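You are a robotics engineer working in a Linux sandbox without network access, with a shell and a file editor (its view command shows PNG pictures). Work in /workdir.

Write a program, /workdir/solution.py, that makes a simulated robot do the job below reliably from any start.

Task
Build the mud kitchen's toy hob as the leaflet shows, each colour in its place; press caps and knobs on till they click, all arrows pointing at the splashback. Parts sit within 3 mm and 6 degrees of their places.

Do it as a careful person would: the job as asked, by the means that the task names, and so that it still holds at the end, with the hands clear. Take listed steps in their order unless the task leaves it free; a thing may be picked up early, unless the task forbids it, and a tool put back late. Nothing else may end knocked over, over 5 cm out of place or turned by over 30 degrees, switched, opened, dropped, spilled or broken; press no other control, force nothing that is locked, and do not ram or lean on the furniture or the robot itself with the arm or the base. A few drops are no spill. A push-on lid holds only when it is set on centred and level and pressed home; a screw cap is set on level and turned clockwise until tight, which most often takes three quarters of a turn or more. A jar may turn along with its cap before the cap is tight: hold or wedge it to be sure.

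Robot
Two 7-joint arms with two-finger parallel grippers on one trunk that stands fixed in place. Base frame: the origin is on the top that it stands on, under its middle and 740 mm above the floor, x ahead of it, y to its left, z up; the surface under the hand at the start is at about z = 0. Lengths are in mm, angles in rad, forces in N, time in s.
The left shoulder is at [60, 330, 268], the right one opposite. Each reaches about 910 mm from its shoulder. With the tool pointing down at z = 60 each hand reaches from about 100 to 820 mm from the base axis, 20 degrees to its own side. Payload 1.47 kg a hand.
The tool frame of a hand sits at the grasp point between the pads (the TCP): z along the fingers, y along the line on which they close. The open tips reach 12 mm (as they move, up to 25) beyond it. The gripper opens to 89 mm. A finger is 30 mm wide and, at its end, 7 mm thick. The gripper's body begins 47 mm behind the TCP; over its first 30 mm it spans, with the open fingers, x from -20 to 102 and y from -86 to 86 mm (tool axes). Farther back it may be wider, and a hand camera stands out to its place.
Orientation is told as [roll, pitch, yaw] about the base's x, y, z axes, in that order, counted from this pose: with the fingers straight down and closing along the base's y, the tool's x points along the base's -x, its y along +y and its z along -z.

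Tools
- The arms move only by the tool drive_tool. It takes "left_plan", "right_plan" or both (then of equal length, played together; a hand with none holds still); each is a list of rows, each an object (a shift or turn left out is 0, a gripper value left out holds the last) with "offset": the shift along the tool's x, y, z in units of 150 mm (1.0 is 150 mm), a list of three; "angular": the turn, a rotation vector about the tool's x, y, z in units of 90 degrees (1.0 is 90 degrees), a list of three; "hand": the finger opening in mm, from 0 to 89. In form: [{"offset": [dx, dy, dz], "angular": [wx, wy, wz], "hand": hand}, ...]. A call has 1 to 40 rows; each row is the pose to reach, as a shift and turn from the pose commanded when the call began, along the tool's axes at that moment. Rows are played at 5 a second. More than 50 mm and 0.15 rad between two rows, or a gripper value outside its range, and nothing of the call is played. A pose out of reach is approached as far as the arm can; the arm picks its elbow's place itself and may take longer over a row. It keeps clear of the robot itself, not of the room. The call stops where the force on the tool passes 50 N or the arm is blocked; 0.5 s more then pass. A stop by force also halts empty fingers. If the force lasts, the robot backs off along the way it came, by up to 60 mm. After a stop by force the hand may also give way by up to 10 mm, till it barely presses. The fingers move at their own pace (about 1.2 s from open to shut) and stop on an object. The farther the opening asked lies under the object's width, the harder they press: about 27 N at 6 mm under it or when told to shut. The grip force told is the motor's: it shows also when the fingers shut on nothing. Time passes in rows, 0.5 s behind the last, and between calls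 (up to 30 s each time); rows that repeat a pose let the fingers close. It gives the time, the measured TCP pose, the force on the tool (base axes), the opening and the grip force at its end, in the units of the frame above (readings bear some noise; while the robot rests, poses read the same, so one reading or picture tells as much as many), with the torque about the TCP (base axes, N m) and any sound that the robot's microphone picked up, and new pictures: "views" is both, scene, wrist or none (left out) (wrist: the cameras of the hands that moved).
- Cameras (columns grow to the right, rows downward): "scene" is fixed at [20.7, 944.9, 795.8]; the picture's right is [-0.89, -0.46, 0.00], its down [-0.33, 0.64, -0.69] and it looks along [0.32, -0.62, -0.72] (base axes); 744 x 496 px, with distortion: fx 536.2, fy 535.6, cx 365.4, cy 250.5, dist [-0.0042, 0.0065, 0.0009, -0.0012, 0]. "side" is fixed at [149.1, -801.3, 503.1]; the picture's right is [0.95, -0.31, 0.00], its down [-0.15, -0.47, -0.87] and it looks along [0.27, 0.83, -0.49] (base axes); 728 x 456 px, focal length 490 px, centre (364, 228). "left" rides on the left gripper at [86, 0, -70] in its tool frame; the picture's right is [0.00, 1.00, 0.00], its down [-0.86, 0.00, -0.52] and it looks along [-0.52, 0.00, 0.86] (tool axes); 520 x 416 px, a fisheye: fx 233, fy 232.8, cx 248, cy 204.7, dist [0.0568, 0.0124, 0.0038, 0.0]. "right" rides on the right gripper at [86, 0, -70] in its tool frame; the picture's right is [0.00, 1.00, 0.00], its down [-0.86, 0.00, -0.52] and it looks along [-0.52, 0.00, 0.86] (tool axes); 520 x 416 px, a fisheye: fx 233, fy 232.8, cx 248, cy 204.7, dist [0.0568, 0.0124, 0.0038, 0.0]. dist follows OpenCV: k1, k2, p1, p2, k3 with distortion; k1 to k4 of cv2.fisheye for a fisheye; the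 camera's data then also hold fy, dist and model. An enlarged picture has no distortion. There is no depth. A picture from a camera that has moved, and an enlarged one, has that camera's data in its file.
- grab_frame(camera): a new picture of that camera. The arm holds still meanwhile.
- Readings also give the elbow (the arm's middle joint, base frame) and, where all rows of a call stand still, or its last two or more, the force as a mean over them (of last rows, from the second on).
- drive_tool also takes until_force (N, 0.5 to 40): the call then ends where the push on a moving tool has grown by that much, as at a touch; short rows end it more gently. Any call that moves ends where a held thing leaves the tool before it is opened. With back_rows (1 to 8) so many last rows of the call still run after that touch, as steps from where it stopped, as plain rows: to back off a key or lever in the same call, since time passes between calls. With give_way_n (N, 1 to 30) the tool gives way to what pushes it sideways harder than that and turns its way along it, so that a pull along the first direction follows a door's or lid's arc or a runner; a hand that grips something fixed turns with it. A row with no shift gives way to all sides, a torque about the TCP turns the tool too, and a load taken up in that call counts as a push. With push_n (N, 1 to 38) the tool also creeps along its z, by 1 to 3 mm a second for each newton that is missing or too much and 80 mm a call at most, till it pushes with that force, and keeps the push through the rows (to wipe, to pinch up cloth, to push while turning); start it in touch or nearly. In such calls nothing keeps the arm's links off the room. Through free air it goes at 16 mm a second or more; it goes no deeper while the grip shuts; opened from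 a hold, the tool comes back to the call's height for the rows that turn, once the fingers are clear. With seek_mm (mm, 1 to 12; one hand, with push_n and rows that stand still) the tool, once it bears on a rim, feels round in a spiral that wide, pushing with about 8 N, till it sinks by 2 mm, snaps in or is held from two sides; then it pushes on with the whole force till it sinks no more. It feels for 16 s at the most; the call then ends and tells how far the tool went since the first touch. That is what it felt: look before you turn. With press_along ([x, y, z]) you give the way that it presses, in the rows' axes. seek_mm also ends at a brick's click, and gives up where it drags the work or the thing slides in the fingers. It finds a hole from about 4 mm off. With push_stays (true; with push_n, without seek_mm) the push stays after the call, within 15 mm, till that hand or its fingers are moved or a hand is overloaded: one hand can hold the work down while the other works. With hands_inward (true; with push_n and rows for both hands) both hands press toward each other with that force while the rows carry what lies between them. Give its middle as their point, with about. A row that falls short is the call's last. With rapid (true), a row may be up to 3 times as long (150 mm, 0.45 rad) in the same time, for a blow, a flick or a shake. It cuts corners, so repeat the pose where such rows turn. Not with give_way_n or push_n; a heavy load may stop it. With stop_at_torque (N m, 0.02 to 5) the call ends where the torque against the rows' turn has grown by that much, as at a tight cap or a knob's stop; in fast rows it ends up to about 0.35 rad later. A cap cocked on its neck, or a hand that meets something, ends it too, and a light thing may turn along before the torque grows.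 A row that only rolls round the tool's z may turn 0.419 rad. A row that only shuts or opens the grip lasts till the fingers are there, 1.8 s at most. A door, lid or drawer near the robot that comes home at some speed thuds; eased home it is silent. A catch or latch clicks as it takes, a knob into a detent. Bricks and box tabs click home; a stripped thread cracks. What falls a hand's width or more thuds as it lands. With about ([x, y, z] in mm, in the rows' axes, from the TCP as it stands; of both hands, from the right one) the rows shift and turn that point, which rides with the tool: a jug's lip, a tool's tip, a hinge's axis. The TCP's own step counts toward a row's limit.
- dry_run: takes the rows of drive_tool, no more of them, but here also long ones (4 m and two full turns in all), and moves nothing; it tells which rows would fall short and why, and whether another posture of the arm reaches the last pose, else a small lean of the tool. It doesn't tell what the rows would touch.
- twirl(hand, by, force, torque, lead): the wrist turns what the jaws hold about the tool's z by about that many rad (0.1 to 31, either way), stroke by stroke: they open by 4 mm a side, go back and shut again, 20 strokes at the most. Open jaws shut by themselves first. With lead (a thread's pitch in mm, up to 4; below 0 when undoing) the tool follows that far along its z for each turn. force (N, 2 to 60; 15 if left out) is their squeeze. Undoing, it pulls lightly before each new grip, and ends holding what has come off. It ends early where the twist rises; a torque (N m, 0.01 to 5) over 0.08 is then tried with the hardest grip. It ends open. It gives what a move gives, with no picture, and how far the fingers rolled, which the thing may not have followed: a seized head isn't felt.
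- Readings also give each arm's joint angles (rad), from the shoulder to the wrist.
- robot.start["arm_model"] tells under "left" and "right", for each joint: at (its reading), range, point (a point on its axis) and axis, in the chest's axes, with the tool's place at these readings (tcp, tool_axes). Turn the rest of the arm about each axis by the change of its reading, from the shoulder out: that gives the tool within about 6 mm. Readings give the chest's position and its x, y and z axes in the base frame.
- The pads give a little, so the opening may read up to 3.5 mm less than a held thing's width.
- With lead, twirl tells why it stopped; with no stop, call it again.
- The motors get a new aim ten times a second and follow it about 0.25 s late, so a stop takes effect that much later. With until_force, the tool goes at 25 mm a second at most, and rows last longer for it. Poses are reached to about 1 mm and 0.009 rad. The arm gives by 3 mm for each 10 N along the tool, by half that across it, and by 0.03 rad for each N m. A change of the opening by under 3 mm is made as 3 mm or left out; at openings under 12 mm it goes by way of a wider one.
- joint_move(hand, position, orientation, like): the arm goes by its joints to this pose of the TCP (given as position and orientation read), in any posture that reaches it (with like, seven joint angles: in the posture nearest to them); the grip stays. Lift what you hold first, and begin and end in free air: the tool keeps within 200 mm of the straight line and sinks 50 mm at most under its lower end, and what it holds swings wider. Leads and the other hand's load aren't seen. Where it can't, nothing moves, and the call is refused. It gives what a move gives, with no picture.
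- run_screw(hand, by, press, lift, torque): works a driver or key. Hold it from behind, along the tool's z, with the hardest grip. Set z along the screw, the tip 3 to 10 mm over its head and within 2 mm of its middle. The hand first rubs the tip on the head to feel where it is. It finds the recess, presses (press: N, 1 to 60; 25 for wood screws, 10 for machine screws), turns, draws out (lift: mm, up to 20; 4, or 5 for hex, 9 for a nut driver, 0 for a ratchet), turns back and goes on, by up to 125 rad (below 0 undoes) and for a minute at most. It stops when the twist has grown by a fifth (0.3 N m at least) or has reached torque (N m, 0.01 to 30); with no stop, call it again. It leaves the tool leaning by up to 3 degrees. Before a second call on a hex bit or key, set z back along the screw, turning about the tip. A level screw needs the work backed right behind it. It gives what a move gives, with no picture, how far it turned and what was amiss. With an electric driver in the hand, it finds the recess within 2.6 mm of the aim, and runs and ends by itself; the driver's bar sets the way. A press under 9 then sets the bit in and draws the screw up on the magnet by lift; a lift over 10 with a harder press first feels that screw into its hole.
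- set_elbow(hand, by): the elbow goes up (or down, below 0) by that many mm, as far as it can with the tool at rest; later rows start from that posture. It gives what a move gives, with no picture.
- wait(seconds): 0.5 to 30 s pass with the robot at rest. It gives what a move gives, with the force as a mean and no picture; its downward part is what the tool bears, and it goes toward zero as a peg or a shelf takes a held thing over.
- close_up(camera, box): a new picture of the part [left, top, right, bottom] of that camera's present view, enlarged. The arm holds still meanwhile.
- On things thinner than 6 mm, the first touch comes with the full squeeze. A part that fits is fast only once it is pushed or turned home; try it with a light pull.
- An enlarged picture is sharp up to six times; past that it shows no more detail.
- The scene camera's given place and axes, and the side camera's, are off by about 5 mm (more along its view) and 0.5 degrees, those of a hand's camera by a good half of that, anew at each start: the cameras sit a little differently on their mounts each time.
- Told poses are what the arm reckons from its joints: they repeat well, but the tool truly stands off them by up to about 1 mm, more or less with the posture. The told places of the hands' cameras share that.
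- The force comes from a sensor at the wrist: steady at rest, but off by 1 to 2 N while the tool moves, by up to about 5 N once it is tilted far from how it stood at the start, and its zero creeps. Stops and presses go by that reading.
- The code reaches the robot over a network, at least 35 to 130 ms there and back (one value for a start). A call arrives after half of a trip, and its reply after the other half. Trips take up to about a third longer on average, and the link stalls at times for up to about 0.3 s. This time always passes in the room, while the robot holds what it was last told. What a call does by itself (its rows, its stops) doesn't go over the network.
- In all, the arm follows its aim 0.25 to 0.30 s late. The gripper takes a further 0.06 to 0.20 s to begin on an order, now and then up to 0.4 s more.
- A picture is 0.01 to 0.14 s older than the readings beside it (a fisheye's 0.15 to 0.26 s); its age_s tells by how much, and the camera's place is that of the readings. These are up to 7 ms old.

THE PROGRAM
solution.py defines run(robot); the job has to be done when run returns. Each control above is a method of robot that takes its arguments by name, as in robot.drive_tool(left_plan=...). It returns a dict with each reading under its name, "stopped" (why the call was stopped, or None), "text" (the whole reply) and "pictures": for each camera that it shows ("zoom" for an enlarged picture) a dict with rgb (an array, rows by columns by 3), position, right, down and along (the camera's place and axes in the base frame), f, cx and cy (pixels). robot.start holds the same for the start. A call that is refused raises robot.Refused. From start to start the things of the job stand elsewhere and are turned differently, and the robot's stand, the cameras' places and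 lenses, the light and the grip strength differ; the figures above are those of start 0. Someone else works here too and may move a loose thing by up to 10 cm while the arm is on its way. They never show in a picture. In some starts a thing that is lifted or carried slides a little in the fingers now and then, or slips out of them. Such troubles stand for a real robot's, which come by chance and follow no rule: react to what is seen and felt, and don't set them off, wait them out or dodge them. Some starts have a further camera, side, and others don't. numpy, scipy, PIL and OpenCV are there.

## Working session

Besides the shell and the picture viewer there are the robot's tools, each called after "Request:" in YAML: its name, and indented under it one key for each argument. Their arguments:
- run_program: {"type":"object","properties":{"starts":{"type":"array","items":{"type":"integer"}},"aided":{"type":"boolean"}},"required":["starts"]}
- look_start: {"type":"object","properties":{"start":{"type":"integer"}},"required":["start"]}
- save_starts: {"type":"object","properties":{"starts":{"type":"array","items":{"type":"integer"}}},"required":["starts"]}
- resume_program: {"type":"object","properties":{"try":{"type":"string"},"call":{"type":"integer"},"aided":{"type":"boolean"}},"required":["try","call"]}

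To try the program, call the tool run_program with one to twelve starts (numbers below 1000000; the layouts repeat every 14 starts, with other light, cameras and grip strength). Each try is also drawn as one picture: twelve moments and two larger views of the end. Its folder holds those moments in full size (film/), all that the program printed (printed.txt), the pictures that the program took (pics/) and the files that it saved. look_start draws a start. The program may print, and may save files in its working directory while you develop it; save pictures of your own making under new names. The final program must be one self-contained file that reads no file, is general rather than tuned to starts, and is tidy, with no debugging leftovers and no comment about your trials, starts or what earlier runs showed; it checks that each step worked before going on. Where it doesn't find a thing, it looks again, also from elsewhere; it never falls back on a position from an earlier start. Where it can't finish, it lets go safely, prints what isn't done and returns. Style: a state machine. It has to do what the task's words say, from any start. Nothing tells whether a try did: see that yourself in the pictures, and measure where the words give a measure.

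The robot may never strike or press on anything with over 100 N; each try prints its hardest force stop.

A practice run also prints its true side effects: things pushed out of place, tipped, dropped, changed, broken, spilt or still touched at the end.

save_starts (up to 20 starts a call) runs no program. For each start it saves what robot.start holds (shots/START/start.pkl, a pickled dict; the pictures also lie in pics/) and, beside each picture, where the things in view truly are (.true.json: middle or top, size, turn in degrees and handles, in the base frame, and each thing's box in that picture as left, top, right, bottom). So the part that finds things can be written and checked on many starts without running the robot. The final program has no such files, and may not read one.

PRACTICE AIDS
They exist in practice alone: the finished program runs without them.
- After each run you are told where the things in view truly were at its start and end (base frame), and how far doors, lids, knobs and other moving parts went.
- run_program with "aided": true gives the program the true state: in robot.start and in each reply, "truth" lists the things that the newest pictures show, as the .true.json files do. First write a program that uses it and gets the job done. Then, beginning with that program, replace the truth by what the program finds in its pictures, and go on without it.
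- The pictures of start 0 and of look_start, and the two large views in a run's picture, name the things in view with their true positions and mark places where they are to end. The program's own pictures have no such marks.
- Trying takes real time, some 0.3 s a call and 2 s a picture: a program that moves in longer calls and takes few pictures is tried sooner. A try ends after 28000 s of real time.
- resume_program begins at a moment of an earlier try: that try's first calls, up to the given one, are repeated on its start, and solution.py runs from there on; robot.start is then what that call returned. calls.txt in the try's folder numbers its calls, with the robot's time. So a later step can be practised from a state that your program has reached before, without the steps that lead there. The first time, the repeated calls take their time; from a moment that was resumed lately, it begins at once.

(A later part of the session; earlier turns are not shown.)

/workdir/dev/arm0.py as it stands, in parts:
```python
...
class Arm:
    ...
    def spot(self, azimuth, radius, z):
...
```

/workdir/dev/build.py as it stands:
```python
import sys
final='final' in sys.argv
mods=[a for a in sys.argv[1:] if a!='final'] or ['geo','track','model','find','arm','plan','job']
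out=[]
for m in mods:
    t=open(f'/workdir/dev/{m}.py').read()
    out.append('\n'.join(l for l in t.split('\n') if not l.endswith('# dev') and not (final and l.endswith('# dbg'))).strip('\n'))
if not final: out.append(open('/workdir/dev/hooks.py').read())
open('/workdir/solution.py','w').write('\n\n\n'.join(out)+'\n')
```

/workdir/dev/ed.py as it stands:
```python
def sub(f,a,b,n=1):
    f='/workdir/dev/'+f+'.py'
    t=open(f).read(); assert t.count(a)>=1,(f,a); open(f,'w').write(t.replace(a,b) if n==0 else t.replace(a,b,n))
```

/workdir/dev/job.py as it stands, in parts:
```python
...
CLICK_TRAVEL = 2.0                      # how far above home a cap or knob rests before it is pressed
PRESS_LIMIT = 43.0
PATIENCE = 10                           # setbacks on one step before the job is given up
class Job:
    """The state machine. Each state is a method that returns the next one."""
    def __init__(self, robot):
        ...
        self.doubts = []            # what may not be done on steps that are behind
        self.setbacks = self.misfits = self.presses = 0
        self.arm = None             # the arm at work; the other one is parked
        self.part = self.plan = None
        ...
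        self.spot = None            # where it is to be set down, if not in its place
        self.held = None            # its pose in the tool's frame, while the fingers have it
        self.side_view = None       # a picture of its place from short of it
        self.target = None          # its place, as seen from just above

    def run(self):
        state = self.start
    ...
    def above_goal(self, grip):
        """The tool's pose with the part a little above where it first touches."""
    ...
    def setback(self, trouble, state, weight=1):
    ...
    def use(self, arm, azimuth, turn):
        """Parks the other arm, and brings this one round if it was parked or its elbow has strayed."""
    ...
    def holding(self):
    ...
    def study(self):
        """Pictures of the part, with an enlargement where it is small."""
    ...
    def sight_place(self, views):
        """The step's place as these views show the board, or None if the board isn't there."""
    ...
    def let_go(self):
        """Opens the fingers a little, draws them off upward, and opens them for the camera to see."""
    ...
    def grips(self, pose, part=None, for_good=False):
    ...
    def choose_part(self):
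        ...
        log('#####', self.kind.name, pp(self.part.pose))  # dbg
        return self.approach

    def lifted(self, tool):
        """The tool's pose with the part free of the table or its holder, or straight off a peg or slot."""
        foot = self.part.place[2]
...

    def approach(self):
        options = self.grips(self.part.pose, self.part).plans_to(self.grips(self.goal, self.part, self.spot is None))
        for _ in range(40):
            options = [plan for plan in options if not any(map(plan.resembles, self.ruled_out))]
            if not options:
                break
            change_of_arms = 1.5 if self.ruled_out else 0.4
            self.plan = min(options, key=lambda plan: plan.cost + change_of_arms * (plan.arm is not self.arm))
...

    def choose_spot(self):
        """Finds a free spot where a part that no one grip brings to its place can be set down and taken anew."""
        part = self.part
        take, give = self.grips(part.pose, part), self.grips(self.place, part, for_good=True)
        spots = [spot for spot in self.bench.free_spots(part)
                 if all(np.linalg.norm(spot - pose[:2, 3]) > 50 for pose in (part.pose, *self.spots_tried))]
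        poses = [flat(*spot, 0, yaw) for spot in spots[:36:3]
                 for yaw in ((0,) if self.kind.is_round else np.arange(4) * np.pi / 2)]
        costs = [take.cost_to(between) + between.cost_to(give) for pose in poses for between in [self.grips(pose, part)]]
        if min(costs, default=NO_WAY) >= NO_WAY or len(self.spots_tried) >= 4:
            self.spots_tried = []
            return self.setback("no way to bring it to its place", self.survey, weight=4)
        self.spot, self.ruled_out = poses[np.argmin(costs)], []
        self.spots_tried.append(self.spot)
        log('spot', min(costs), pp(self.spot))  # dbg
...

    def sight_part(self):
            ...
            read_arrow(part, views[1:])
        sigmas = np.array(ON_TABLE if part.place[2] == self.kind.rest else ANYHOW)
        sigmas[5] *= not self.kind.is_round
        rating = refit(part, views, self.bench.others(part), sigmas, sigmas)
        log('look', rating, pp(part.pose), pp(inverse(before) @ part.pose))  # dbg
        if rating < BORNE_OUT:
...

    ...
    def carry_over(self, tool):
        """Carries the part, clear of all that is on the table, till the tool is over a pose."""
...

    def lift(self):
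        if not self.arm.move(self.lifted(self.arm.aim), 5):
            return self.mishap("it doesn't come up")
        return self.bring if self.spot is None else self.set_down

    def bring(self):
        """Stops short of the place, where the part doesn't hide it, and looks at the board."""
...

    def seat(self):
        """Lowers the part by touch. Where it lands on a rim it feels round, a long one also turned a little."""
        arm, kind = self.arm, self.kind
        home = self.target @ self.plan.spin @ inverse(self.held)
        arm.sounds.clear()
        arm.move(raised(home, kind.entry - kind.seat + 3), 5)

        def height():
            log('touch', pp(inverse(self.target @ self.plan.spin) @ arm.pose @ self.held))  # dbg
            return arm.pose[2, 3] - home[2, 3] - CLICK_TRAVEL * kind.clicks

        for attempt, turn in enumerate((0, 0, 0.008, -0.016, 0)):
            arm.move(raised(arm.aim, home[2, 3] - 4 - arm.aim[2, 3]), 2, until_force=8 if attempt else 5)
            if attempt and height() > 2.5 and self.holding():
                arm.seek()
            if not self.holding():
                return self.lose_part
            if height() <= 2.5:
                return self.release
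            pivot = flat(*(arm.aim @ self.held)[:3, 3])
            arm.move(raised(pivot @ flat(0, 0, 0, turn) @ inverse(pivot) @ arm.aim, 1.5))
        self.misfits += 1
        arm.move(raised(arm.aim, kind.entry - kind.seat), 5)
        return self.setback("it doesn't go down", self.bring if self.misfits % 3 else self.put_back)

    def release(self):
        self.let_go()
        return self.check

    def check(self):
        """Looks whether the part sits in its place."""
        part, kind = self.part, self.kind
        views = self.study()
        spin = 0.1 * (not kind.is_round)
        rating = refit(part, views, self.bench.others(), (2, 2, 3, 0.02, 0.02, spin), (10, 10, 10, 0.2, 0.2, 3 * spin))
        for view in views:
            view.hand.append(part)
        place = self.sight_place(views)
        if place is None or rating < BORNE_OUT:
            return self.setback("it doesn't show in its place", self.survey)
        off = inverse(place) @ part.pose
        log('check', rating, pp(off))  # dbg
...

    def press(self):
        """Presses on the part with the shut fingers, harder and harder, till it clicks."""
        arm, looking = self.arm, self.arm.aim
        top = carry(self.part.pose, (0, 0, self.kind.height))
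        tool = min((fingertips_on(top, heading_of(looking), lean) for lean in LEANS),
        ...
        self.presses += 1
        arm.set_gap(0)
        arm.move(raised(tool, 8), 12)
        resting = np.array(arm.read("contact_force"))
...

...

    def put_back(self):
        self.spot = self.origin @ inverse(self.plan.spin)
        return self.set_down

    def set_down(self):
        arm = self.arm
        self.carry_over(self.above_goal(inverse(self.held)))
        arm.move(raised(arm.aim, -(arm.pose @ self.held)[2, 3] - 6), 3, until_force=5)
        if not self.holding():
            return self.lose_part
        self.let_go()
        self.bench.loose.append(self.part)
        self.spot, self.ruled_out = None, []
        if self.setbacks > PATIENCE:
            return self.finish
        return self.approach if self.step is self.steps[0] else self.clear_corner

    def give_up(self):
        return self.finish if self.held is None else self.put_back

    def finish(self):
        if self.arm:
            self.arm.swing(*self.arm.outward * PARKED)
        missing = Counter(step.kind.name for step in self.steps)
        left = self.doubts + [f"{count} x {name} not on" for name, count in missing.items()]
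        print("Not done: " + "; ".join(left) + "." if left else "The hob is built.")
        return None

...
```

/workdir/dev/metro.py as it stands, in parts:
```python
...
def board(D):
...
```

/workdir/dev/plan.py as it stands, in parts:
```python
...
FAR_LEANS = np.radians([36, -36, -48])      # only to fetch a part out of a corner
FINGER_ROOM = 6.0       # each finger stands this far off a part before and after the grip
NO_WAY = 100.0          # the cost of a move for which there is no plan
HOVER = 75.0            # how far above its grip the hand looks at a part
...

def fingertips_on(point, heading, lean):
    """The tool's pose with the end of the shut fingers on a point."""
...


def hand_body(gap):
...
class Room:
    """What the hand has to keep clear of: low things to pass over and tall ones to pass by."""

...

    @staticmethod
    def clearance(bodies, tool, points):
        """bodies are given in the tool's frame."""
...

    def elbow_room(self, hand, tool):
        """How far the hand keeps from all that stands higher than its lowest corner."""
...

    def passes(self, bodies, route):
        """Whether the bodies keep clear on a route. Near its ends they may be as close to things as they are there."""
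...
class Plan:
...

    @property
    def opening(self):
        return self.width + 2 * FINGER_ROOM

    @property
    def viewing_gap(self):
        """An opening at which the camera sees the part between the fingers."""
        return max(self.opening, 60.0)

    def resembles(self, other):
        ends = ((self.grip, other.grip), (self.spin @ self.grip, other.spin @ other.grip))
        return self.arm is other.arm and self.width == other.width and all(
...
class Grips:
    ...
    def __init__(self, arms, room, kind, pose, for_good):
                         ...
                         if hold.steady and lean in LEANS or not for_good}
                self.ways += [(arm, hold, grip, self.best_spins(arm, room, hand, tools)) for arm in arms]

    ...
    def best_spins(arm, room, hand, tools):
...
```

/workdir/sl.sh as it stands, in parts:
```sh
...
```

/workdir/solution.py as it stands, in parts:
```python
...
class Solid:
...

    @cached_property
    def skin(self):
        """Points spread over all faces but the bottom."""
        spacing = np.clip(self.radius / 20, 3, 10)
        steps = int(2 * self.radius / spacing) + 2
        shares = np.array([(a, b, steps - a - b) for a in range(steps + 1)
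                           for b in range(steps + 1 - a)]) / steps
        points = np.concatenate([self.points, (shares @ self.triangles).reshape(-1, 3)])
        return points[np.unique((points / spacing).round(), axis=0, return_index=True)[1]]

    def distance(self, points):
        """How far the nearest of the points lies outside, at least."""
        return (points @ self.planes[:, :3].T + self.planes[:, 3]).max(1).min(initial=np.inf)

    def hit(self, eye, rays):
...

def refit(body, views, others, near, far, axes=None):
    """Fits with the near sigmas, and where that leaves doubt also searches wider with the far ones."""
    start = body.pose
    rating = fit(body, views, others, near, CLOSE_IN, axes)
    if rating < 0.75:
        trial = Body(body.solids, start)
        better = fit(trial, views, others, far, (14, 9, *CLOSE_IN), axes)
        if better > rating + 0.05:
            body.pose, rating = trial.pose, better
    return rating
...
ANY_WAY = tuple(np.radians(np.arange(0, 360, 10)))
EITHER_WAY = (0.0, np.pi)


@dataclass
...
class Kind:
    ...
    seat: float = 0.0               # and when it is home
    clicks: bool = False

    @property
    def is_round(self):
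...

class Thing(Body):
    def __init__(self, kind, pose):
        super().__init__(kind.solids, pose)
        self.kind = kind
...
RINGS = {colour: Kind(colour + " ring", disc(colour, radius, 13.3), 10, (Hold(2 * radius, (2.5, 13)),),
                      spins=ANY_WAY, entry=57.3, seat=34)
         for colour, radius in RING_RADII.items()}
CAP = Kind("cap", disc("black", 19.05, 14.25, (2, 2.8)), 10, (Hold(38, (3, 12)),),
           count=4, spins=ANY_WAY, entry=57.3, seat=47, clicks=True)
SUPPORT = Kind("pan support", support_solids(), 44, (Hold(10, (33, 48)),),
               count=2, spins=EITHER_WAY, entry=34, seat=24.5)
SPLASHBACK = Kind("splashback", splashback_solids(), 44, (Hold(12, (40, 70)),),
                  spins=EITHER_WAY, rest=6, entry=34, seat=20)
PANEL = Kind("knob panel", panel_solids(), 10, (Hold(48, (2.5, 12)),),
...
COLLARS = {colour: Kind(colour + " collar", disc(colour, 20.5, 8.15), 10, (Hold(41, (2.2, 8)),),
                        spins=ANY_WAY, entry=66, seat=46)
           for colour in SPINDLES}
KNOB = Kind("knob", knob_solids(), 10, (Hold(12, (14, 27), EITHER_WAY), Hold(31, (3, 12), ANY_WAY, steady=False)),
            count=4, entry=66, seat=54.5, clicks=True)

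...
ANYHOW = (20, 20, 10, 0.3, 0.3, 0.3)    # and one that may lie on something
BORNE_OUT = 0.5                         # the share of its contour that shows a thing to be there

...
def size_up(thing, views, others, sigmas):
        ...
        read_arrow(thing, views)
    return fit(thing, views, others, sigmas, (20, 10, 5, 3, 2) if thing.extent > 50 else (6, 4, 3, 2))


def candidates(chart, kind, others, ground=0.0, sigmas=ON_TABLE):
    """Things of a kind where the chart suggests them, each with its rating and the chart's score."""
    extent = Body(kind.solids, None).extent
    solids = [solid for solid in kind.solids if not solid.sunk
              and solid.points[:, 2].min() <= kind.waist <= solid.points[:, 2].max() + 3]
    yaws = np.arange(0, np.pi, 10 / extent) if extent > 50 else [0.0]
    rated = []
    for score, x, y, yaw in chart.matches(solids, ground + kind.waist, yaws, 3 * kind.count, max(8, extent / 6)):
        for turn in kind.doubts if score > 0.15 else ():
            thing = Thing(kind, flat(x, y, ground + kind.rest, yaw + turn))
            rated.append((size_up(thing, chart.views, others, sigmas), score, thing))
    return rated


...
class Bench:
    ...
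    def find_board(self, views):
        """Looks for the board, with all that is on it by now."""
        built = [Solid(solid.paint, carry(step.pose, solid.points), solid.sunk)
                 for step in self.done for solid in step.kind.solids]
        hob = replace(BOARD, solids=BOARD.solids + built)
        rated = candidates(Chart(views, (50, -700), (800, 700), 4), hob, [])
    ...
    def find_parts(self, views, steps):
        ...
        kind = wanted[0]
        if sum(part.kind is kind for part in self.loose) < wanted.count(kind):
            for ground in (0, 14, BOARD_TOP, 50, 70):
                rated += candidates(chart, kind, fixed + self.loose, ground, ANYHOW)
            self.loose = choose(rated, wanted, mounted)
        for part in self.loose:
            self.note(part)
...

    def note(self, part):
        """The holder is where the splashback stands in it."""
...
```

Request:
resume_program:
  try: "019_start287"
  call: 315
  aided: true

```text
start 287: the program ran to its end; ended at 565 s after 78 calls; force stops 0; side effects: hob splash is still touched; picture: runs/020_start287/film.png
truly, at the start (base frame, mm): toy hob board middle [410.0, -259.0, 33.0], turned -87.0 degrees; red burner ring middle [507.0, -489.0, 7.0], turned -91.0 degrees; blue burner ring middle [196.0, -214.0, 7.0], turned 177.0 degrees; yellow burner ring middle [512.0, -32.0, 7.0], turned -95.0 degrees; green burner ring middle [374.0, -485.0, 7.0], turned -75.0 degrees; black pan support middle [445.0, 85.0, 24.0], turned -94.0 degrees; black pan support middle [483.0, -601.0, 24.0], turned -85.0 degrees; white knob panel middle [473.0, 190.0, 6.0], turned 180.0 degrees; red knob collar middle [149.0, -557.0, 4.0], turned 77.0 degrees; blue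 knob collar middle [281.0, 216.0, 4.0], turned 129.0 degrees; yellow knob collar middle [251.0, 142.0, 4.0], turned 90.0 degrees; green knob collar middle [151.0, -406.0, 4.0], turned -168.0 degrees; teal splashback middle [464.0, -706.0, 41.0], turned -4.0 degrees; black burner cap middle [109.0, -105.0, 7.0], turned 37.0 degrees; black burner cap middle [136.0, -468.0, 7.0], turned 93.0 degrees; black burner cap middle [227.0, -475.0, 7.0], turned -116.0 degrees
truly, at the end (base frame, mm): toy hob board middle [409.0, -261.0, 33.0], turned -87.0 degrees; red burner ring middle [374.0, -184.0, 41.0], turned 7.0 degrees; blue burner ring middle [466.0, -179.0, 41.0], turned 144.0 degrees; yellow burner ring middle [475.0, -335.0, 41.0], turned -162.0 degrees; green burner ring middle [383.0, -340.0, 41.0], turned -52.0 degrees; black pan support middle [420.0, -182.0, 49.0], turned -87.0 degrees; black pan support middle [429.0, -337.0, 49.0], turned -87.0 degrees; white knob panel middle [473.0, 190.0, 6.0], turned 180.0 degrees; red knob collar middle [149.0, -557.0, 4.0], turned 77.0 degrees; blue knob collar middle [281.0, 216.0, 4.0], turned 129.0 degrees; yellow knob collar middle [251.0, 142.0, 4.0], turned 90.0 degrees; green knob collar middle [151.0, -406.0, 4.0], turned -168.0 degrees; teal splashback middle [538.0, -252.0, 67.0], turned 93.0 degrees; black burner cap middle [374.0, -185.0, 54.0], turned -26.0 degrees; black burner cap middle [382.0, -340.0, 54.0], turned 171.0 degrees; black burner cap middle [474.0, -335.0, 54.0], turned -68.0 degrees
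t0 {'name': 'toy hob board', 'centre': [410.0, -259.0, 33.0], 'size': [320.0, 290.0, 66.0], 'yaw': -87.0, 'tilt': 0, 'foot_top_z': [0.0, 66.0]}
t0 {'name': 'teal splashback', 'centre': [538.0, -252.0, 68.0], 'size': [280.0, 12.0, 70.0], 'yaw': 93.0, 'tilt': 0, 'foot_top_z': [32.0, 103.0]}
along (-1.4 0.1 -0.17)7.7 (-2.9 0.6 0.00)9.8 (-3.3 0.1 0.17)8.1 (-0.8 1.0 0.11)11.1 (-0.1 -0.0 0.17)11.0 (0.7 0.4 -0.00)11.0 (1.7 0.2 0.06)11.0 (2.1 0.0 0.12)11.0 (3.5 0.4 -0.06)11.1
side (0.3 -1.0 0.23)11.1 (0.1 -1.0 0.11)10.7 (0.2 -2.2 -0.00)10.9 (0.1 -0.7 0.06)11.2 (-0.3 0.4 -0.06)11.2 (0.3 0.3 -0.00)11.0
yaw (-0.2 -0.1 -0.23)10.8 (-0.3 0.1 -0.29)10.6 (0.2 0.5 -0.06)10.8 (0.5 0.3 0.11)10.6
```

```bash
cd /workdir && ls runs/020_start287/film | tail -3; sed -n 1,22p runs/020_start287/log.txt | ./sl.sh 100; python3 - <<'E'
import cv2,glob,numpy as np
f=sorted(glob.glob('runs/020_start287/film/*'))
im=cv2.imread(f[-1]); print(im.shape,f[-3:])
E
```

```text
09_376s.png
10_468s.png
11_565s.png
#1 drive r n1  [538.5, -254.5, 101.0] F [0.5, 0.1, -1.1] g 12.1 26.6  
#2 drive r n3  [538.8, -255.4, 94.3] F [0.4, 4.0, -0.1] g 12.1 26.8  
#3 drive r n8 {'until_force': 3} [538.6, -256.0, 91.9] F [1.1, 2.3, -2.0] g 12.1 27.3 STOP force on 
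#4 drive r n3  [538.4, -256.6, 99.6] F [1.1, 3.6, -2.9] g 12.1 27.1  
#5 drive r n2  [538.8, -255.7, 100.8] F [0.6, 2.9, -2.2] g 12.1 26.9  
#6 drive r n3  [539.2, -256.0, 95.4] F [0.1, 6.2, 0.8] g 12.1 26.7  
#7 drive r n8 {'until_force': 3} [539.2, -257.4, 94.0] F [0.9, 3.0, -1.7] g 12.1 27.2 STOP force on 
#8 drive r n3  [538.9, -258.3, 99.3] F [1.5, 3.0, -2.7] g 12.1 27.1  
#9 drive r n2  [538.2, -257.2, 101.4] F [2.3, -0.6, -1.5] g 12.1 26.6  
#10 drive r n3  [538.6, -257.8, 93.0] F [1.6, 0.2, -1.0] g 12.1 26.6  
#11 drive r n7 {'until_force': 3} [538.7, -257.9, 92.3] F [1.3, 0.0, -1.1] g 12.1 27.0 STOP force on
#12 drive r n3  [538.8, -257.6, 100.2] F [1.0, 0.2, -1.3] g 12.1 26.7  
#13 drive r n2  [538.2, -254.3, 100.8] F [1.5, 0.4, -1.3] g 12.1 27.0  
#14 drive r n3  [539.3, -255.4, 95.3] F [0.4, 0.2, 3.5] g 12.1 26.9  
#15 drive r n8 {'until_force': 3} [539.4, -255.3, 95.3] F [0.6, -0.4, 0.8] g 12.1 26.6 STOP force on
#16 drive r n2  [538.9, -255.6, 99.7] F [1.6, -0.1, -1.9] g 12.1 26.7  
#17 drive r n2  [538.1, -254.6, 100.7] F [3.3, -0.6, -1.8] g 12.1 26.7  
#18 drive r n3  [538.6, -254.8, 95.2] F [1.8, -0.4, 3.1] g 12.1 27.2  
#19 drive r n8 {'until_force': 3} [538.4, -254.7, 95.2] F [1.2, -0.2, 1.0] g 12.1 27.3 STOP force on
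#20 drive r n3  [538.1, -254.8, 100.0] F [1.8, -0.2, -1.4] g 12.1 27.2  
#21 drive r n2  [538.2, -254.5, 100.4] F [1.6, 0.2, -2.0] g 12.1 27.5  
#22 drive r n3  [539.0, -253.9, 95.2] F [1.5, -1.2, 2.1] g 12.1 26.9  
(400, 640, 3) ['runs/020_start287/film/09_376s.png', 'runs/020_start287/film/10_468s.png', 'runs/020_start287/film/11_565s.png']
```

```bash
cd /workdir && python3 dev/build.py; sed -n "69,83p;655,662p" runs/019_start282/log.txt | ./sl.sh 170; echo -----; sed -n "786,795p;815,838p;870,900p" runs/019_start289/log.txt | grep -v "joint\|^knob\|dry every" | ./sl.sh 130
```

```text
#58 joint r n0  [248.0, 23.3, 279.5] F [0.0, 0.2, 0.3] g 88.9 0.1  
#59 dry every row is in reach
plan right lean -0.0 turns -11.78 -0.49 1.4 0
#60 drive r n12  [74.8, -135.5, 100.7] F [0.2, -0.1, 0.7] g 69.9 0.0  
look 0.98 (76.2 -134.7 0.0|0.0 0.0 -6.4) (0.6 -0.3 0.0|0.0 0.0 -0.0)
#63 drive r n5  [75.5, -135.4, 69.7] F [-0.1, 0.1, 0.1] g 69.9 0.0  
#64 drive r n11 {'until_force': 8} [75.4, -135.3, 69.9] F [-0.1, 0.2, -0.2] g 69.9 0.0  
right hand out of reach, approached as far as the arm can: row 1 (row 1: the arm would meet the robot's body; short by 4.0 mm and 0.0 rad)
#65 drive r n4  [76.6, -135.2, 99.6] F [0.3, 0.1, 0.2] g 69.9 0.0  
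!!!! the fingers didn't get round it
#66 dry every row is in reach
plan right lean -0.0 turns -11.6 29.51 1.46 1
look 0.97 (154.3 -557.5 0.0|0.0 0.0 4.4) (0.1 0.7 0.0|0.0 0.0 0.0)
#429 drive r n5  [153.9, -557.6, 70.9] F [0.0, 1.3, -0.1] g 53.3 0.1  
#430 drive r n10 {'until_force': 8} [154.4, -558.7, 26.1] F [-0.2, 0.7, 0.1] g 53.3 0.0  
#431 drive r n1  [154.4, -558.7, 26.0] F [-0.2, 0.9, 0.0] g 31.2 0.0  
#432 drive r n1  [154.4, -558.6, 26.0] F [-0.3, 0.8, 0.1] g 53.3 0.1  
#433 drive r n8  [153.6, -557.2, 101.2] F [-0.6, 0.9, -0.1] g 53.3 0.0  
!!!! the fingers didn't get round it
-----
#506 drive r n6  [202.9, -362.4, 75.2] F [-0.9, 0.3, 0.5] g 53.2 0.0  
#507 drive r n11 {'until_force': 8} [183.3, -356.5, 30.5] F [-0.6, 0.5, 0.4] g 53.2 0.1  
#508 drive r n1  [183.3, -356.5, 30.5] F [-0.6, 0.3, 0.5] g 40.1 20.7  
#509 drive r n6  [192.4, -359.0, 49.9] F [-0.3, 0.5, 0.5] g 40.1 20.6  
#510 drive r n17  [323.9, -48.0, 117.7] F [-0.6, 0.2, 0.6] g 31.2 0.0 STOP held thing l {
!!!! it slipped out of the fingers
find board [0.24, 0.29, 0.3, 0.88] (407.1 39.8 0.0|0.0 0.0 0.1)
green collar (290.5 -120.7 21.5|50.2 -2.7 3.2) 0.74
##### green collar (290.5 -120.7 21.5|50.2 -2.7 3.2)
plan right lean -26.12 turns 54.15 -47.84 5.02 0
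#547 drive r n10  [289.4, -180.7, 115.9] F [-0.7, 1.0, 0.6] g 60.0 0.0  
look 0.56 (289.4 -127.3 19.3|99.1 -3.5 0.5) (-1.6 -5.8 3.6|48.8 -2.5 -1.2)
!!!! it lies otherwise than it was seen
!!!! no way to bring it to its place
plan right lean -25.16 turns 51.19 -47.71 4.78 0
#586 drive r n10  [289.7, -180.0, 115.7] F [-0.7, 0.8, 0.8] g 60.0 0.2  
look 0.93 (289.3 -125.2 17.4|73.3 -1.2 -1.0) (-0.8 -3.3 1.2|24.1 -1.3 -0.3)
!!!! it lies otherwise than it was seen
#589 dry right hand would fall short: row 16, 17, 18, 19, 20, 21, 22, 23 (row 16: the arm would meet the robot's body; short by 10
plan right lean -61.27 turns 51.14 121.97 5.78 1
#591 drive r n11  [284.6, -289.6, 101.9] F [-0.8, 1.1, 0.7] g 60.0 0.0  
look 0.79 (289.1 -124.4 17.8|67.2 0.1 2.6) (-0.2 0.5 -0.6|-6.0 3.8 -0.2)
#594 drive r n11  [293.6, -215.6, 75.7] F [-0.9, 1.0, 0.7] g 52.8 0.1  
#595 drive r n17 {'until_force': 8} [290.2, -150.5, 29.8] F [-0.7, 1.1, 0.6] g 52.8 0.0  
#596 drive r n1  [290.2, -150.6, 29.7] F [-0.7, 1.0, 0.6] g 40.1 20.9  
#597 drive r n13  [290.6, -150.8, 88.2] F [-0.8, 1.2, 0.4] g 40.1 20.6  
#598 drive r n21  [326.3, -38.2, 117.9] F [-0.8, 1.0, 0.2] g 40.1 21.7  
board 0.85 (406.1 39.2 0.3|0.1 -0.2 0.1)
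#600 drive r n7  [292.8, -68.5, 116.5] F [-0.7, 0.7, 0.4] g 40.1 21.4  
#601 drive r n4 {'until_force': 8} [292.1, -69.2, 104.5] F [-0.8, 1.2, 0.3] g 40.1 21.0  
in hand 0.92 (1.0 -0.5 1.6|-2.5 -7.0 0.0)
board 0.85 (405.9 40.1 0.0|-0.0 0.1 0.1)
!!!! it isn't level over its place
```

```bash
cd /workdir && for s in 019_start282 019_start284 019_start289 016_start202 013_start201 016_start197 016_start215; do L=runs/$s/log.txt; for n in $(grep -n "slipped out" $L | cut -d: -f1); do echo $s; sed -n "$((n-5)),$((n-1))p" $L | grep drive | sed -E 's/ J \[[^]]*\]//; s/F \[[^]]*\]//' | cut -c4-130; done; done; echo; echo low forces; grep -hE " g [0-9.]+ ([3-9]|1[0-6])\.[0-9] " runs/01[3-9]*/log.txt | grep -vE " g (0|1|-0)\.[0-9] " | sed -E 's/ J \[[^]]*\]//; s/F \[[^]]*\]//' | cut -c4-100 | head
```

```text
019_start282
#368 t600/600 drive l n6  [381.0, 471.7, 45.6]  g 48.1 26.7  
#369 t602/602 drive l n21  [379.7, 461.3, 130.7]  g 37.7 0.0 stopped in row 6 (left hand): the held thing left the tool; the co
019_start284
#212 t500/710 drive l n6  [441.6, 220.9, 44.6]  g 57.6 24.6  
#213 t502/712 drive l n16  [369.1, 1.5, 96.7]  g 48.0 0.0 stopped in row 10 (left hand): the held thing left the tool; the comm
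019_start289
#509 t815/824 drive r n6  [192.4, -359.0, 49.9]  g 40.1 20.6  
#510 t818/829 drive r n17  [323.9, -48.0, 117.7]  g 31.2 0.0 stopped in row 14 (right hand): the held thing left the tool; the 
013_start201
#100 t167/140 drive l n1  [407.5, 439.8, 24.0]  g 57.9 20.3  
#101 t169/141 drive l n5  [407.4, 440.9, 39.3]  g 57.9 7.8  
#102 t171/143 drive l n14  [410.5, 295.2, 95.8]  g 47.7 0.1 stopped in row 8 (left hand): the held thing left the tool; the com

low forces
#101 t169/141 drive l n5  [407.4, 440.9, 39.3]  g 57.9 7.8  
```

```bash
cd /workdir/dev && cat > m10.py <<'E'
from rep import *
np.set_printoptions(precision=1,suppress=True,legacy="1.25",linewidth=200)
for name in sys.argv[1:]:
    R=Run(name); out=[]; low=[]
    for i,f in enumerate(R.fits):
        if f['kind'] is None or f['who'] not in('check','sight_part','line_up') or f['kind']=='board': continue
        b,vs,o=R.get(f,'before'); q=fit(b,vs,o,f['sigmas'],(2,1.2,0.8),f['axes'])
        d=np.linalg.norm(b.place-f['pose'][:3,3]); low.append(max(q,f['rating']))
        if d>1 and q>f['rating']-0.1 or f['rating']<0.75: out.append('%s/%s %.2f>%.2f d%.1f'%(f['kind'][-6:],f['who'][:4],f['rating'],q,d))
    print(name,'; '.join(out))
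E
(python3 m10.py 019_start295 019_start282 & python3 m10.py 019_start289 019_start287; wait)
```

```text
019_start289 w ring/line 0.59>0.59 d0.0; cap/chec 0.69>0.70 d14.5; cap/sigh 0.65>0.59 d11.6; cap/sigh 0.57>0.72 d14.1; cap/sigh 0.18>0.07 d42.1; shback/chec 0.97>0.96 d3.6; collar/chec 0.74>0.73 d0.0; collar/chec 0.74>0.74 d0.1; collar/sigh 0.39>0.44 d58.7
019_start287 shback/sigh 0.91>0.91 d6.9; shback/sigh 0.94>0.92 d1.8; shback/chec 0.96>0.96 d1.3
019_start295 w ring/line 0.70>0.71 d0.0; w ring/chec 0.61>0.69 d5.3; w ring/sigh 0.62>0.61 d1.6; w ring/sigh 0.74>0.74 d0.0; w ring/line 0.71>0.69 d0.0; w ring/chec 0.73>0.74 d0.0; cap/chec 0.64>0.68 d16.2; cap/sigh 0.72>0.18 d14.1; cap/sigh 0.71>0.74 d16.2; cap/sigh 0.57>0.26 d17.1; cap/sigh 0.67>0.65 d1.7; cap/sigh 0.46>0.21 d14.0; cap/sigh 0.22>0.15 d33.1; cap/sigh 0.62>0.54 d15.3; cap/sigh 0.00>0.19 d50.3; cap/sigh 0.74>0.74 d0.0
019_start282 collar/sigh 0.00>0.00 d0.0
```

```bash
cd /workdir/dev && python3 - <<'E'
from ed import sub
# ---- track
sub('track','''def refit(body, views, others, near, far, axes=None):
    """Fits with the near sigmas, and where that leaves doubt also searches wider with the far ones."""
    start = body.pose
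    rating = fit(body, views, others, near, CLOSE_IN, axes)
    if rating < 0.75:
        trial = Body(body.solids, start)
        better = fit(trial, views, others, far, (14, 9, *CLOSE_IN), axes)
        if better > rating + 0.05:
''','''def refit(body, views, others, near, far, axes=None, reaches=CLOSE_IN):
    """Fits with the near sigmas, and where that leaves doubt also searches wider with the far ones."""
    start = body.pose
    rating = fit(body, views, others, near, reaches, axes)
    if rating < 0.75:
        trial = Body(body.solids, start)
        better = fit(trial, views, others, far, (14, 9, *CLOSE_IN), axes)
        if better > rating + 0.18:
''')
# ---- geo
sub('geo','''    @cached_property
    def skin(self):
        """Points spread''','''    def moved(self, pose):
        return Solid(self.paint, carry(pose, self.points), self.sunk)

    @cached_property
    def skin(self):
        """Points spread''')
sub('geo','''    @property
    def skin(self):
        return carry(''','''    @property
    def bottom(self):
        return self.corners[:, 2].min()

    @property
    def middle(self):
        return (self.corners.min(0) + self.corners.max(0)) / 2

    @property
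    def skin(self):
        return carry(''')
# ---- model
sub('model','''    clicks: bool = False
''','''    clicks: bool = False
    falls: tuple = ()               # rotation vectors to the other ways in which it can lie
''')
sub('model','''

class Thing(Body):''','''
    @cached_property
    def lies(self):
        """Each way in which it can lie as a kind of its own, with its own pose in that kind's frame."""
        ways = [(self, np.eye(4))]
        for rotvec in self.falls:
            body = Body(self.solids, frame(rotvec=rotvec))
            pose = flat(*-body.middle[:2], -body.bottom) @ body.pose
            ways.append((Kind(self.name, [solid.moved(pose) for solid in self.solids], body.middle[2] - body.bottom,
                              count=self.count, doubts=EITHER_WAY if body.extent > 50 else ANY_WAY[::4]), pose))
        return ways


class Thing(Body):''')
sub('model','''EITHER_WAY = (0.0, np.pi)
''','''EITHER_WAY = (0.0, np.pi)
ON_ITS_SIDE, ON_ITS_END, UPSIDE_DOWN = (np.pi / 2, 0, 0), (0, np.pi / 2, 0), (np.pi, 0, 0)
''')
sub('model','''entry=57.3, seat=34)''','''entry=57.3, seat=34, falls=(ON_ITS_SIDE,))''')
sub('model','''seat=47, clicks=True)''','''seat=47, clicks=True, falls=(ON_ITS_SIDE, UPSIDE_DOWN))''')
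sub('model','''entry=34, seat=24.5)''','''entry=34, seat=24.5, falls=(ON_ITS_END, UPSIDE_DOWN))''')
sub('model','''entry=34, seat=20)''','''entry=34, seat=20, falls=(ON_ITS_SIDE,))''')
sub('model','''entry=66, seat=46)''','''entry=66, seat=46, falls=(ON_ITS_SIDE,))''')
sub('model','''seat=54.5, clicks=True)''','''seat=54.5, clicks=True, falls=((2.12, 0, 0), ON_ITS_END, UPSIDE_DOWN))''')
# ---- find
sub('find','''def candidates(chart, kind, others, ground=0.0, sigmas=ON_TABLE):
    """Things of a kind where the chart suggests them, each with its rating and the chart's score."""
    extent = Body(kind.solids, None).extent
    solids = [solid for solid in kind.solids if not solid.sunk
              and solid.points[:, 2].min() <= kind.waist <= solid.points[:, 2].max() + 3]
    yaws = np.arange(0, np.pi, 10 / extent) if extent > 50 else [0.0]
    rated = []
    for score, x, y, yaw in chart.matches(solids, ground + kind.waist, yaws, 3 * kind.count, max(8, extent / 6)):
        for turn in kind.doubts if score > 0.15 else ():
            thing = Thing(kind, flat(x, y, ground + kind.rest, yaw + turn))
            rated.append((size_up(thing, chart.views, others, sigmas), score, thing))
    return rated
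''','''def candidates(chart, kind, others, ground=0.0, sigmas=ON_TABLE, count=None):
    """Things of a kind where the chart suggests them, each with its rating and the chart's score."""
    extent = Body(kind.solids, None).extent
    solids = [solid for solid in kind.solids if not solid.sunk
              and solid.points[:, 2].min() <= kind.waist <= solid.points[:, 2].max() + 3]
    yaws = np.arange(0, np.pi, 10 / extent) if extent > 50 else [0.0]
    known = [other for other in others if other.solids[0].paint == solids[0].paint and other.extent < 50]
    matches = chart.matches(solids, ground + kind.waist, yaws, 3 * kind.count + len(known), max(8, extent / 6))
    matches = [(score, x, y, yaw) for score, x, y, yaw in matches
               if score > 0.15 and all(apart(flat(x, y), other.pose) > 20 for other in known)]
    things = [(score, Thing(kind, flat(x, y, ground + kind.rest, yaw + turn)))
              for score, x, y, yaw in matches[:count or 3 * kind.count] for turn in kind.doubts]
    return [(size_up(thing, chart.views, others, sigmas), score, thing) for score, thing in things]


def fallen(chart, kind, others, ground, count):
    """Candidates in every way that the kind can lie, on or against something of that height."""
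    return [(rating, score, Thing(kind, thing.pose @ pose)) for lie, pose in kind.lies
            for rating, score, thing in candidates(chart, lie, others, ground, ANYHOW, count)]
''')
sub('find','''    return fit(thing, views, others, sigmas, (20, 10, 5, 3, 2) if thing.extent > 50 else (6, 4, 3, 2))''','''    return fit(thing, views, others, sigmas, (20, 10, 5, 3, 2) if thing.extent > 50 else (6, 4, 3, 2))''')
sub('find','''        built = [Solid(solid.paint, carry(step.pose, solid.points), solid.sunk)
                 for step in self.done for solid in step.kind.solids]
''','''        built = [solid.moved(step.pose) for step in self.done for solid in step.kind.solids]
''')
sub('find','''        if sum(part.kind is kind for part in self.loose) < wanted.count(kind):
            for ground in (0, 14, BOARD_TOP, 50, 70):
                rated += candidates(chart, kind, fixed + self.loose, ground, ANYHOW)
            self.loose = choose(rated, wanted, mounted)
''','''        if sum(part.kind is kind for part in self.loose) < wanted.count(kind):
            for ground in (0, 14, BOARD_TOP, 50, 70):
                rated += fallen(chart, kind, fixed + self.loose, ground, 3)
            self.loose = choose(rated, wanted, mounted)
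''')
sub('find','''    def note(self, part):''','''    def make_out(self, part, views):
        """Tells from close views which way a part lies, and rates the answer."""
        others, reach = self.others(part), part.extent + 40
        chart = Chart(views, part.middle[:2] - reach, part.middle[:2] + reach, 1 + (reach > 100))
        things = [part, *(thing for *_, thing in fallen(chart, part.kind, others, max(part.bottom, 0), 1))]
        ratings = [fit(thing, views, others, ANYHOW, CLOSE_IN[1:]) for thing in things]
        log('make out', sorted([(round(r, 2), int(np.degrees(tilt_of(t.pose))), round(t.bottom, 1)) for r, t in zip(ratings, things)])[::-1][:8])  # dbg
        part.pose = things[np.argmax(ratings)].pose
        return max(ratings)

    def note(self, part):''')
# ---- plan
sub('plan','''FINGER_ROOM = 6.0 ''','''TUMBLE_LEANS = np.radians([-60, -50, -40, -30, -20, 20, 30, 40])
FALLEN = 1.0            # the tilt from which a part has to be righted before it is taken to its place
FINGER_ROOM = 6.0 ''')
sub('plan','''def fingertips_on(''','''def pinch(point, heading, lean, width, ground):
    """The tool's pose with a point between the pads' ends, as near their middle as the ground allows."""
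    below = point[2] - ground - 2.5 - 6 * np.cos(lean)
    inset = np.clip(below / abs(np.sin(lean)), 3, 15)
    tool = tool_pose(point, heading, lean) @ flat((inset - 15) * np.sign(lean), 0, 6 - tip_length(width - 1))
    return raised(tool, max(inset * abs(np.sin(lean)) - below, 0))


def fingertips_on(''')
t=open('plan.py').read()
a=t.index('    @staticmethod\n    def best_spins'); b=t.index('    @property\n    def least_cost')
t=t[:a]+t[b:]
t=t.replace('self.best_spins(arm, room, hand, tools)','room.easiest(arm, hand, tools)')
t=t.replace('''    def passes(self''','''    def easiest(self, arm, hand, tools):
        """Of a dict of tool poses, the best (cost, key) in each sector of the wrist's turn."""
        best = {}
        for key, tool in tools.items():
            strain = max(arm.strain(tool), arm.strain(backed(tool, HOVER)))
            space = self.elbow_room(hand, tool) if strain < 1 else 0
            if space > 0.5:
                turn = arm.turn_at(tool)
                cost = (strain ** 2 + 0.1 * abs(turn) + 6 / (min(space, 20) + 1)
                        + 2.5 * abs(lean_of(tool)) + 10 * abs(tool[2, 1]))
                best[round(turn)] = min((cost, key), best.get(round(turn), (np.inf, 0)))
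        return list(best.values())

    def passes(self''')
t+='''

def tumbles(arms, room, part, spot):
    """Plans that turn a fallen part about the line between the pads and set it down on a spot.

    It then drops onto its foot or, if it lay upside down, comes to lie on its side.
    """
    plans, upside_down = [], tilt_of(part.pose) > 2.5
    for hold, first, second in product(part.kind.holds, TUMBLE_LEANS, TUMBLE_LEANS):
        hand, point = hand_body(hold.width + 2 * FINGER_ROOM), carry(part.pose, (0, 0, np.mean(hold.faces)))
        takes, misses = {}, {}
        for turn in np.add.outer(hold.turns, part.kind.spins).flat:
            x, y, z = (part.pose @ flat(0, 0, 0, turn))[:3, 1]
            take = pinch(point, np.arctan2(-x, y), first, hold.width, part.bottom)
            misses[turn] = abs(tilt_of(tool_pose((0, 0, 0), 0, second) @ inverse(take) @ part.pose) - upside_down * np.pi / 2)
            if abs(z) < 0.1 and misses[turn] < (0.1 if upside_down else 0.45):
                takes[turn] = take
        for arm in arms:
            for cost, turn in room.easiest(arm, hand, takes):
                grip, tool = inverse(part.pose) @ takes[turn], tool_pose(spot[:3, 3], 0, second)
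                bottom = min(Body(hand.solids, tool).bottom - 2, Body(part.solids, tool @ inverse(grip)).bottom)
                gives = {heading: raised(tool_pose(spot[:3, 3], heading, second), -bottom) for heading in ANY_WAY[::3]}
                plans += [Plan(arm, hold.width, grip, inverse(spot) @ gives[heading] @ inverse(grip),
                               cost + more + 5 * misses[turn]) for more, heading in room.easiest(arm, hand, gives)]
    return plans
'''
open('plan.py','w').write(t)
# ---- job
sub('job','''        self.setbacks = self.misfits = self.presses = 0
        self.arm = None ''','''        self.dropped = set()        # the kinds of which a part has fallen
        self.setbacks = self.misfits = self.presses = 0
        self.arm = None ''')
sub('job','''        self.target = None          # its place, as seen from just above
''','''        self.target = None          # its place, as seen from just above
        self.viewpoints = []        # tool poses from which it is checked there
''')
sub('job','''  # dbg
        return self.approach

    def lifted(''','''  # dbg
        return self.inspect if self.kind in self.dropped or tilt_of(self.part.pose) > 0.1 else self.approach

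    def inspect(self):
        """Looks at a part that may have fallen from three sides, to tell how it lies."""
        part, room, views = self.part, Room(self.bench), []
        arm = min(self.arms, key=lambda arm: abs(arm.polar(part.middle)[1] - STATION_RADIUS))
        azimuth, radius = arm.polar(part.middle)
        self.use(arm, azimuth, -1.9)
        for turn in (-1.9, 0, 1.9):
            tool = arm.station(azimuth, np.clip(radius, 260, 600), part.middle[2] + 110, turn)
            z = room.travel_height(arm, arm.aim, tool, [hand_body(OPEN)])
            if z is not None and room.elbow_room(hand_body(OPEN), tool) > 5 and arm.travel(tool, z, OPEN):
                views.append(self.study()[-1])
        if views and self.bench.make_out(part, views) < BORNE_OUT:
            return self.setback("not where it was seen", self.survey)
        return self.choose_spot if tilt_of(part.pose) > FALLEN else self.approach

    def lifted(''')
sub('job','''    def approach(self):
        options = self.grips(self.part.pose, self.part).plans_to(self.grips(self.goal, self.part, self.spot is None))
''','''    def approach(self):
        part = self.part
        if tilt_of(part.pose) > FALLEN:
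            options = [] if self.spot is None else tumbles(self.arms, Room(self.bench, part), part, self.spot)
        else:
            options = self.grips(part.pose, part).plans_to(self.grips(self.goal, part, self.spot is None))
''')
t=open('job.py').read()
a=t.index('        part = self.part\n        take, give = self.grips(part.pose'); b=t.index('        if min(costs, default=NO_WAY)')
t=t[:a]+'''        part = self.part
        spots = [spot for spot in self.bench.free_spots(part)
                 if all(np.linalg.norm(spot - pose[:2, 3]) > 50 for pose in (part.pose, *self.spots_tried))][:36:3]
        if tilt_of(part.pose) > FALLEN:
            room, poses = Room(self.bench, part), [flat(*spot) for spot in spots]
            costs = [min((plan.cost for plan in tumbles(self.arms, room, part, pose)), default=NO_WAY) for pose in poses]
        else:
            take, give = self.grips(part.pose, part), self.grips(self.place, part, for_good=True)
            poses = [flat(*spot, 0, yaw) for spot in spots for yaw in ((0,) if self.kind.is_round else ANY_WAY[::9])]
            costs = [take.cost_to(between) + between.cost_to(give)
                     for between in (self.grips(pose, part) for pose in poses)]
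'''+t[b:]
a=t.index('    def seat(self):'); b=t.index('        off = inverse(place) @ part.pose')
t=t[:a]+'''    def seat(self):
        """Lowers the part by touch, and feels round for the hole where it lands on a rim."""
        arm, kind = self.arm, self.kind
        nudge = flat(0, 0, 0, (0, 0.008, -0.008)[self.misfits % 3])
        home = self.target @ nudge @ self.plan.spin @ inverse(self.held)
        fingertips = Body(gripper_solids(self.plan.width), home).bottom
        rest = home[2, 3] + max(CLICK_TRAVEL * kind.clicks, self.target[2, 3] - fingertips)

        def lower(force):
            arm.move(raised(arm.aim, rest - 5 - arm.aim[2, 3]), 2, until_force=force)
            log('touch', pp(inverse(self.target @ self.plan.spin) @ arm.pose @ self.held))  # dbg
            return arm.pose[2, 3] - rest

        arm.sounds.clear()
        arm.move(raised(home, kind.entry - kind.seat + 3), 5)
        proud = lower(5)
        if proud > 2.5:
            arm.rise(1.5)
            proud = lower(8)
        if proud > UNSEEN_SLIDE and self.holding():
            arm.seek()
            proud = lower(5)
        if not self.holding():
            return self.lose_part
        if proud < UNSEEN_SLIDE + 1:
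            return self.release
        self.misfits += 1
        arm.move(raised(arm.aim, kind.entry - kind.seat), 5)
        return self.setback("it doesn't go down", self.bring if self.misfits % 3 else self.put_back)

    def release(self):
        self.let_go()
        above = self.arm.aim
        sides = (flat(*way * above[:3, 1]) @ above for way in (-50, 50))
        self.viewpoints = [above, min(sides, key=lambda tool: apart(tool, self.bench.board.pose))]
        return self.check

    def check(self):
        """Looks from two places whether the part sits as it should."""
        part, kind, views = self.part, self.kind, []
        for tool in self.viewpoints:
            self.arm.move(tool, gap=self.plan.viewing_gap)
            views += self.study()
        spin = 0.1 * (not kind.is_round)
        part.pose = raised(self.target @ self.plan.spin, CLICK_TRAVEL / 2 * kind.clicks)
        rating = refit(part, views, self.bench.others(), (2, 2, 3, 0.02, 0.02, spin), (10, 10, 10, 0.2, 0.2, 3 * spin),
                       reaches=CLOSE_IN[1:])
        for view in views:
            view.hand.append(part)
        place = self.sight_place(views)
        if place is None or rating < BORNE_OUT:
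            return self.setback("it doesn't show in its place", self.survey)
'''+t[b:]
a=t.index('    def put_back(self):'); b=t.index('    def give_up(self):')
t=t[:a]+'''    def put_back(self):
        self.spot = self.origin @ inverse(self.plan.spin)
        return self.carry_to_spot

    def carry_to_spot(self):
        self.carry_over(self.above_goal(inverse(self.held)))
        return self.set_down if self.holding() else self.lose_part

    def set_down(self):
        arm, part = self.arm, self.part
        part.pose = arm.pose @ self.held
        arm.move(raised(arm.aim, -part.bottom - 6), 3, until_force=5)
        if not self.holding():
            return self.lose_part
        self.let_go()
        self.bench.loose.append(part)
        self.spot, self.ruled_out = None, []
        if self.setbacks > PATIENCE:
            return self.finish
        if self.step is not self.steps[0]:
            return self.clear_corner
        if tilt_of(self.origin) > FALLEN:
            part.pose = raised(part.pose, -part.bottom)
            return self.inspect
        return self.approach

'''+t[b:]
open('job.py','w').write(t)
sub('job','''        return self.bring if self.spot is None else self.set_down
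''','''        if self.holding() and self.arm.read("finger_force") < squeeze / 2:
            return self.setback("the grip has gone slack", self.set_down)
        return self.bring if self.spot is None else self.carry_to_spot
''')
sub('job','''    def lift(self):
''','''    def lift(self):
        squeeze = self.arm.read("finger_force")
''')
sub('job','''        self.held = None
        return self.setback("it slipped''','''        self.held = None
        self.dropped.add(self.kind)
        return self.setback("it slipped''')
sub('job','''PRESS_LIMIT = ''','''UNSEEN_SLIDE = 5.5                      # how far a part may have slid down in the fingers without it showing
PRESS_LIMIT = ''')
sub('job','''        arm, looking = self.arm, self.arm.aim
''','''        arm, looking = self.arm, self.viewpoints[0]
''')
sub('job','''        arm.set_gap(0)
        arm.move(raised(tool, 8), 12)''','''        arm.move(looking, gap=0)
        arm.set_gap(0)
        arm.move(raised(tool, 8), 12)''')
sub('job','''        sigmas = np.array(ON_TABLE if part.place[2] == self.kind.rest else ANYHOW)
        sigmas[5] *= not self.kind.is_round
        rating = refit(part, views, self.bench.others(part), sigmas, sigmas)
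''','''        sigmas = np.array([ON_TABLE] * 2 if part.place[2] == self.kind.rest else [AS_SEEN, ANYHOW])
        sigmas[:, 5] *= not self.kind.is_round
        rating = refit(part, views, self.bench.others(part), *sigmas)
''')
sub('find','''BORNE_OUT = 0.5 ''','''AS_SEEN = (3, 3, 1, 0.02, 0.02, 0.1)    # and such a one once it has been seen from close by
BORNE_OUT = 0.5 ''')
E
cat > sab.py <<'E'
# test harness: a short leaflet, and parts dropped on purpose
SAB = {0: [(KNOB, -85, 0, 70), (KNOB, -85, 1, 40), (CAP, -85, 2, 25), (CAP, -88, 0, 25)]}
def run(robot):
    J = Job(Spy(robot)); todo = list(SAB[0])
    J.steps = [s for s in LEAFLET_STEPS if s.kind is CAP][:2] + [s for s in LEAFLET_STEPS if s.kind is KNOB][:2]
    every = list(LEAFLET_STEPS); find_parts = J.bench.find_parts
    J.bench.find_parts = lambda v, steps: find_parts(v, steps + [s for s in every if s not in steps and s not in J.bench.done])
    J.step = J.steps[0]; bring = J.bring; seen = set()
    approach = J.approach
    def sabotage():
        job = next((t for t in todo if t[0] is J.kind), None)
        if job is None or J.step in seen: return bring()
        todo.remove(job); seen.add(J.step); a = J.arm
        x, y = next(s for s in J.bench.free_spots(Thing(RINGS['red'], np.eye(4))) if 330 < a.polar(s)[1] < 480)
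        az = a.polar(np.array([x, y]))[0]
        a.travel(tool_pose((x, y, 200), az + np.pi * 0.8, 0), 200); a.move(tool_pose((x, y, 200), az + np.pi * 0.8, np.radians(job[1])))
        a.move(raised(a.aim, 60 + job[3] - 200), until_force=5); a.set_gap(70); a.rise(100)
        a.move(tool_pose((x, y, 220), az + np.pi * 0.8, 0))
        log('SABOTAGE', x, y)
        return J.lose_part
    sabotage.__name__ = 'bring'
    J.bring = sabotage
    J.run()
E
cd ..; python3 dev/build.py && cat dev/sab.py >> solution.py && python3 -c "import solution" && rm -f log.txt
```

```text
(no output)
```

Request:
run_program:
  starts: [11]
  aided: true

```text
start 11: the program ran to its end; ended at 420 s after 205 calls; force stops 0; side effects: none; picture: runs/021_start11/film.png
truly, at the start (base frame, mm): toy hob board middle [399.0, 241.0, 33.0], turned -92.0 degrees; red burner ring middle [522.0, 17.0, 7.0], turned -104.0 degrees; blue burner ring middle [408.0, 476.0, 7.0], turned -87.0 degrees; yellow burner ring middle [583.0, 459.0, 7.0], turned -78.0 degrees; green burner ring middle [424.0, 20.0, 7.0], turned 133.0 degrees; black pan support middle [496.0, 585.0, 24.0], turned -84.0 degrees; black pan support middle [474.0, -100.0, 24.0], turned -91.0 degrees; white knob panel middle [447.0, 715.0, 6.0], turned -175.0 degrees; red knob collar middle [282.0, -310.0, 4.0], turned 126.0 degrees; blue knob collar middle [271.0, 620.0, 4.0], turned -41.0 degrees; yellow knob collar middle [99.0, 579.0, 4.0], turned -135.0 degrees; green knob collar middle [53.0, 100.0, 4.0], turned -144.0 degrees; teal splashback middle [324.0, -204.0, 41.0], turned -10.0 degrees; black burner cap middle [168.0, 409.0, 7.0], turned -93.0 degrees; black burner cap middle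 [149.0, 128.0, 7.0], turned 46.0 degrees; black burner cap middle [332.0, 40.0, 7.0], turned -96.0 degrees
truly, at the end (base frame, mm): toy hob board middle [399.0, 241.0, 33.0], turned -92.0 degrees; red burner ring middle [522.0, 17.0, 7.0], turned -104.0 degrees; blue burner ring middle [408.0, 476.0, 7.0], turned -87.0 degrees; yellow burner ring middle [583.0, 459.0, 7.0], turned -78.0 degrees; green burner ring middle [424.0, 20.0, 7.0], turned 133.0 degrees; black pan support middle [496.0, 585.0, 24.0], turned -84.0 degrees; black pan support middle [474.0, -100.0, 24.0], turned -91.0 degrees; white knob panel middle [447.0, 715.0, 6.0], turned -175.0 degrees; red knob collar middle [282.0, -310.0, 4.0], turned 126.0 degrees; blue knob collar middle [271.0, 620.0, 4.0], turned -41.0 degrees; yellow knob collar middle [99.0, 579.0, 4.0], turned -135.0 degrees; green knob collar middle [53.0, 100.0, 4.0], turned -144.0 degrees; teal splashback middle [324.0, -204.0, 41.0], turned -10.0 degrees; black burner cap middle [168.0, 409.0, 7.0], turned -93.0 degrees; black burner cap middle [149.0, 128.0, 7.0], turned 46.0 degrees; black burner cap middle [332.0, 40.0, 7.0], turned -96.0 degrees
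cap: it slipped out of the fingers
cap: no way to bring it to its place
cap: no way to bring it to its place
cap: no way to bring it to its place
Not done: 2 x cap not on; 2 x knob not on.
```

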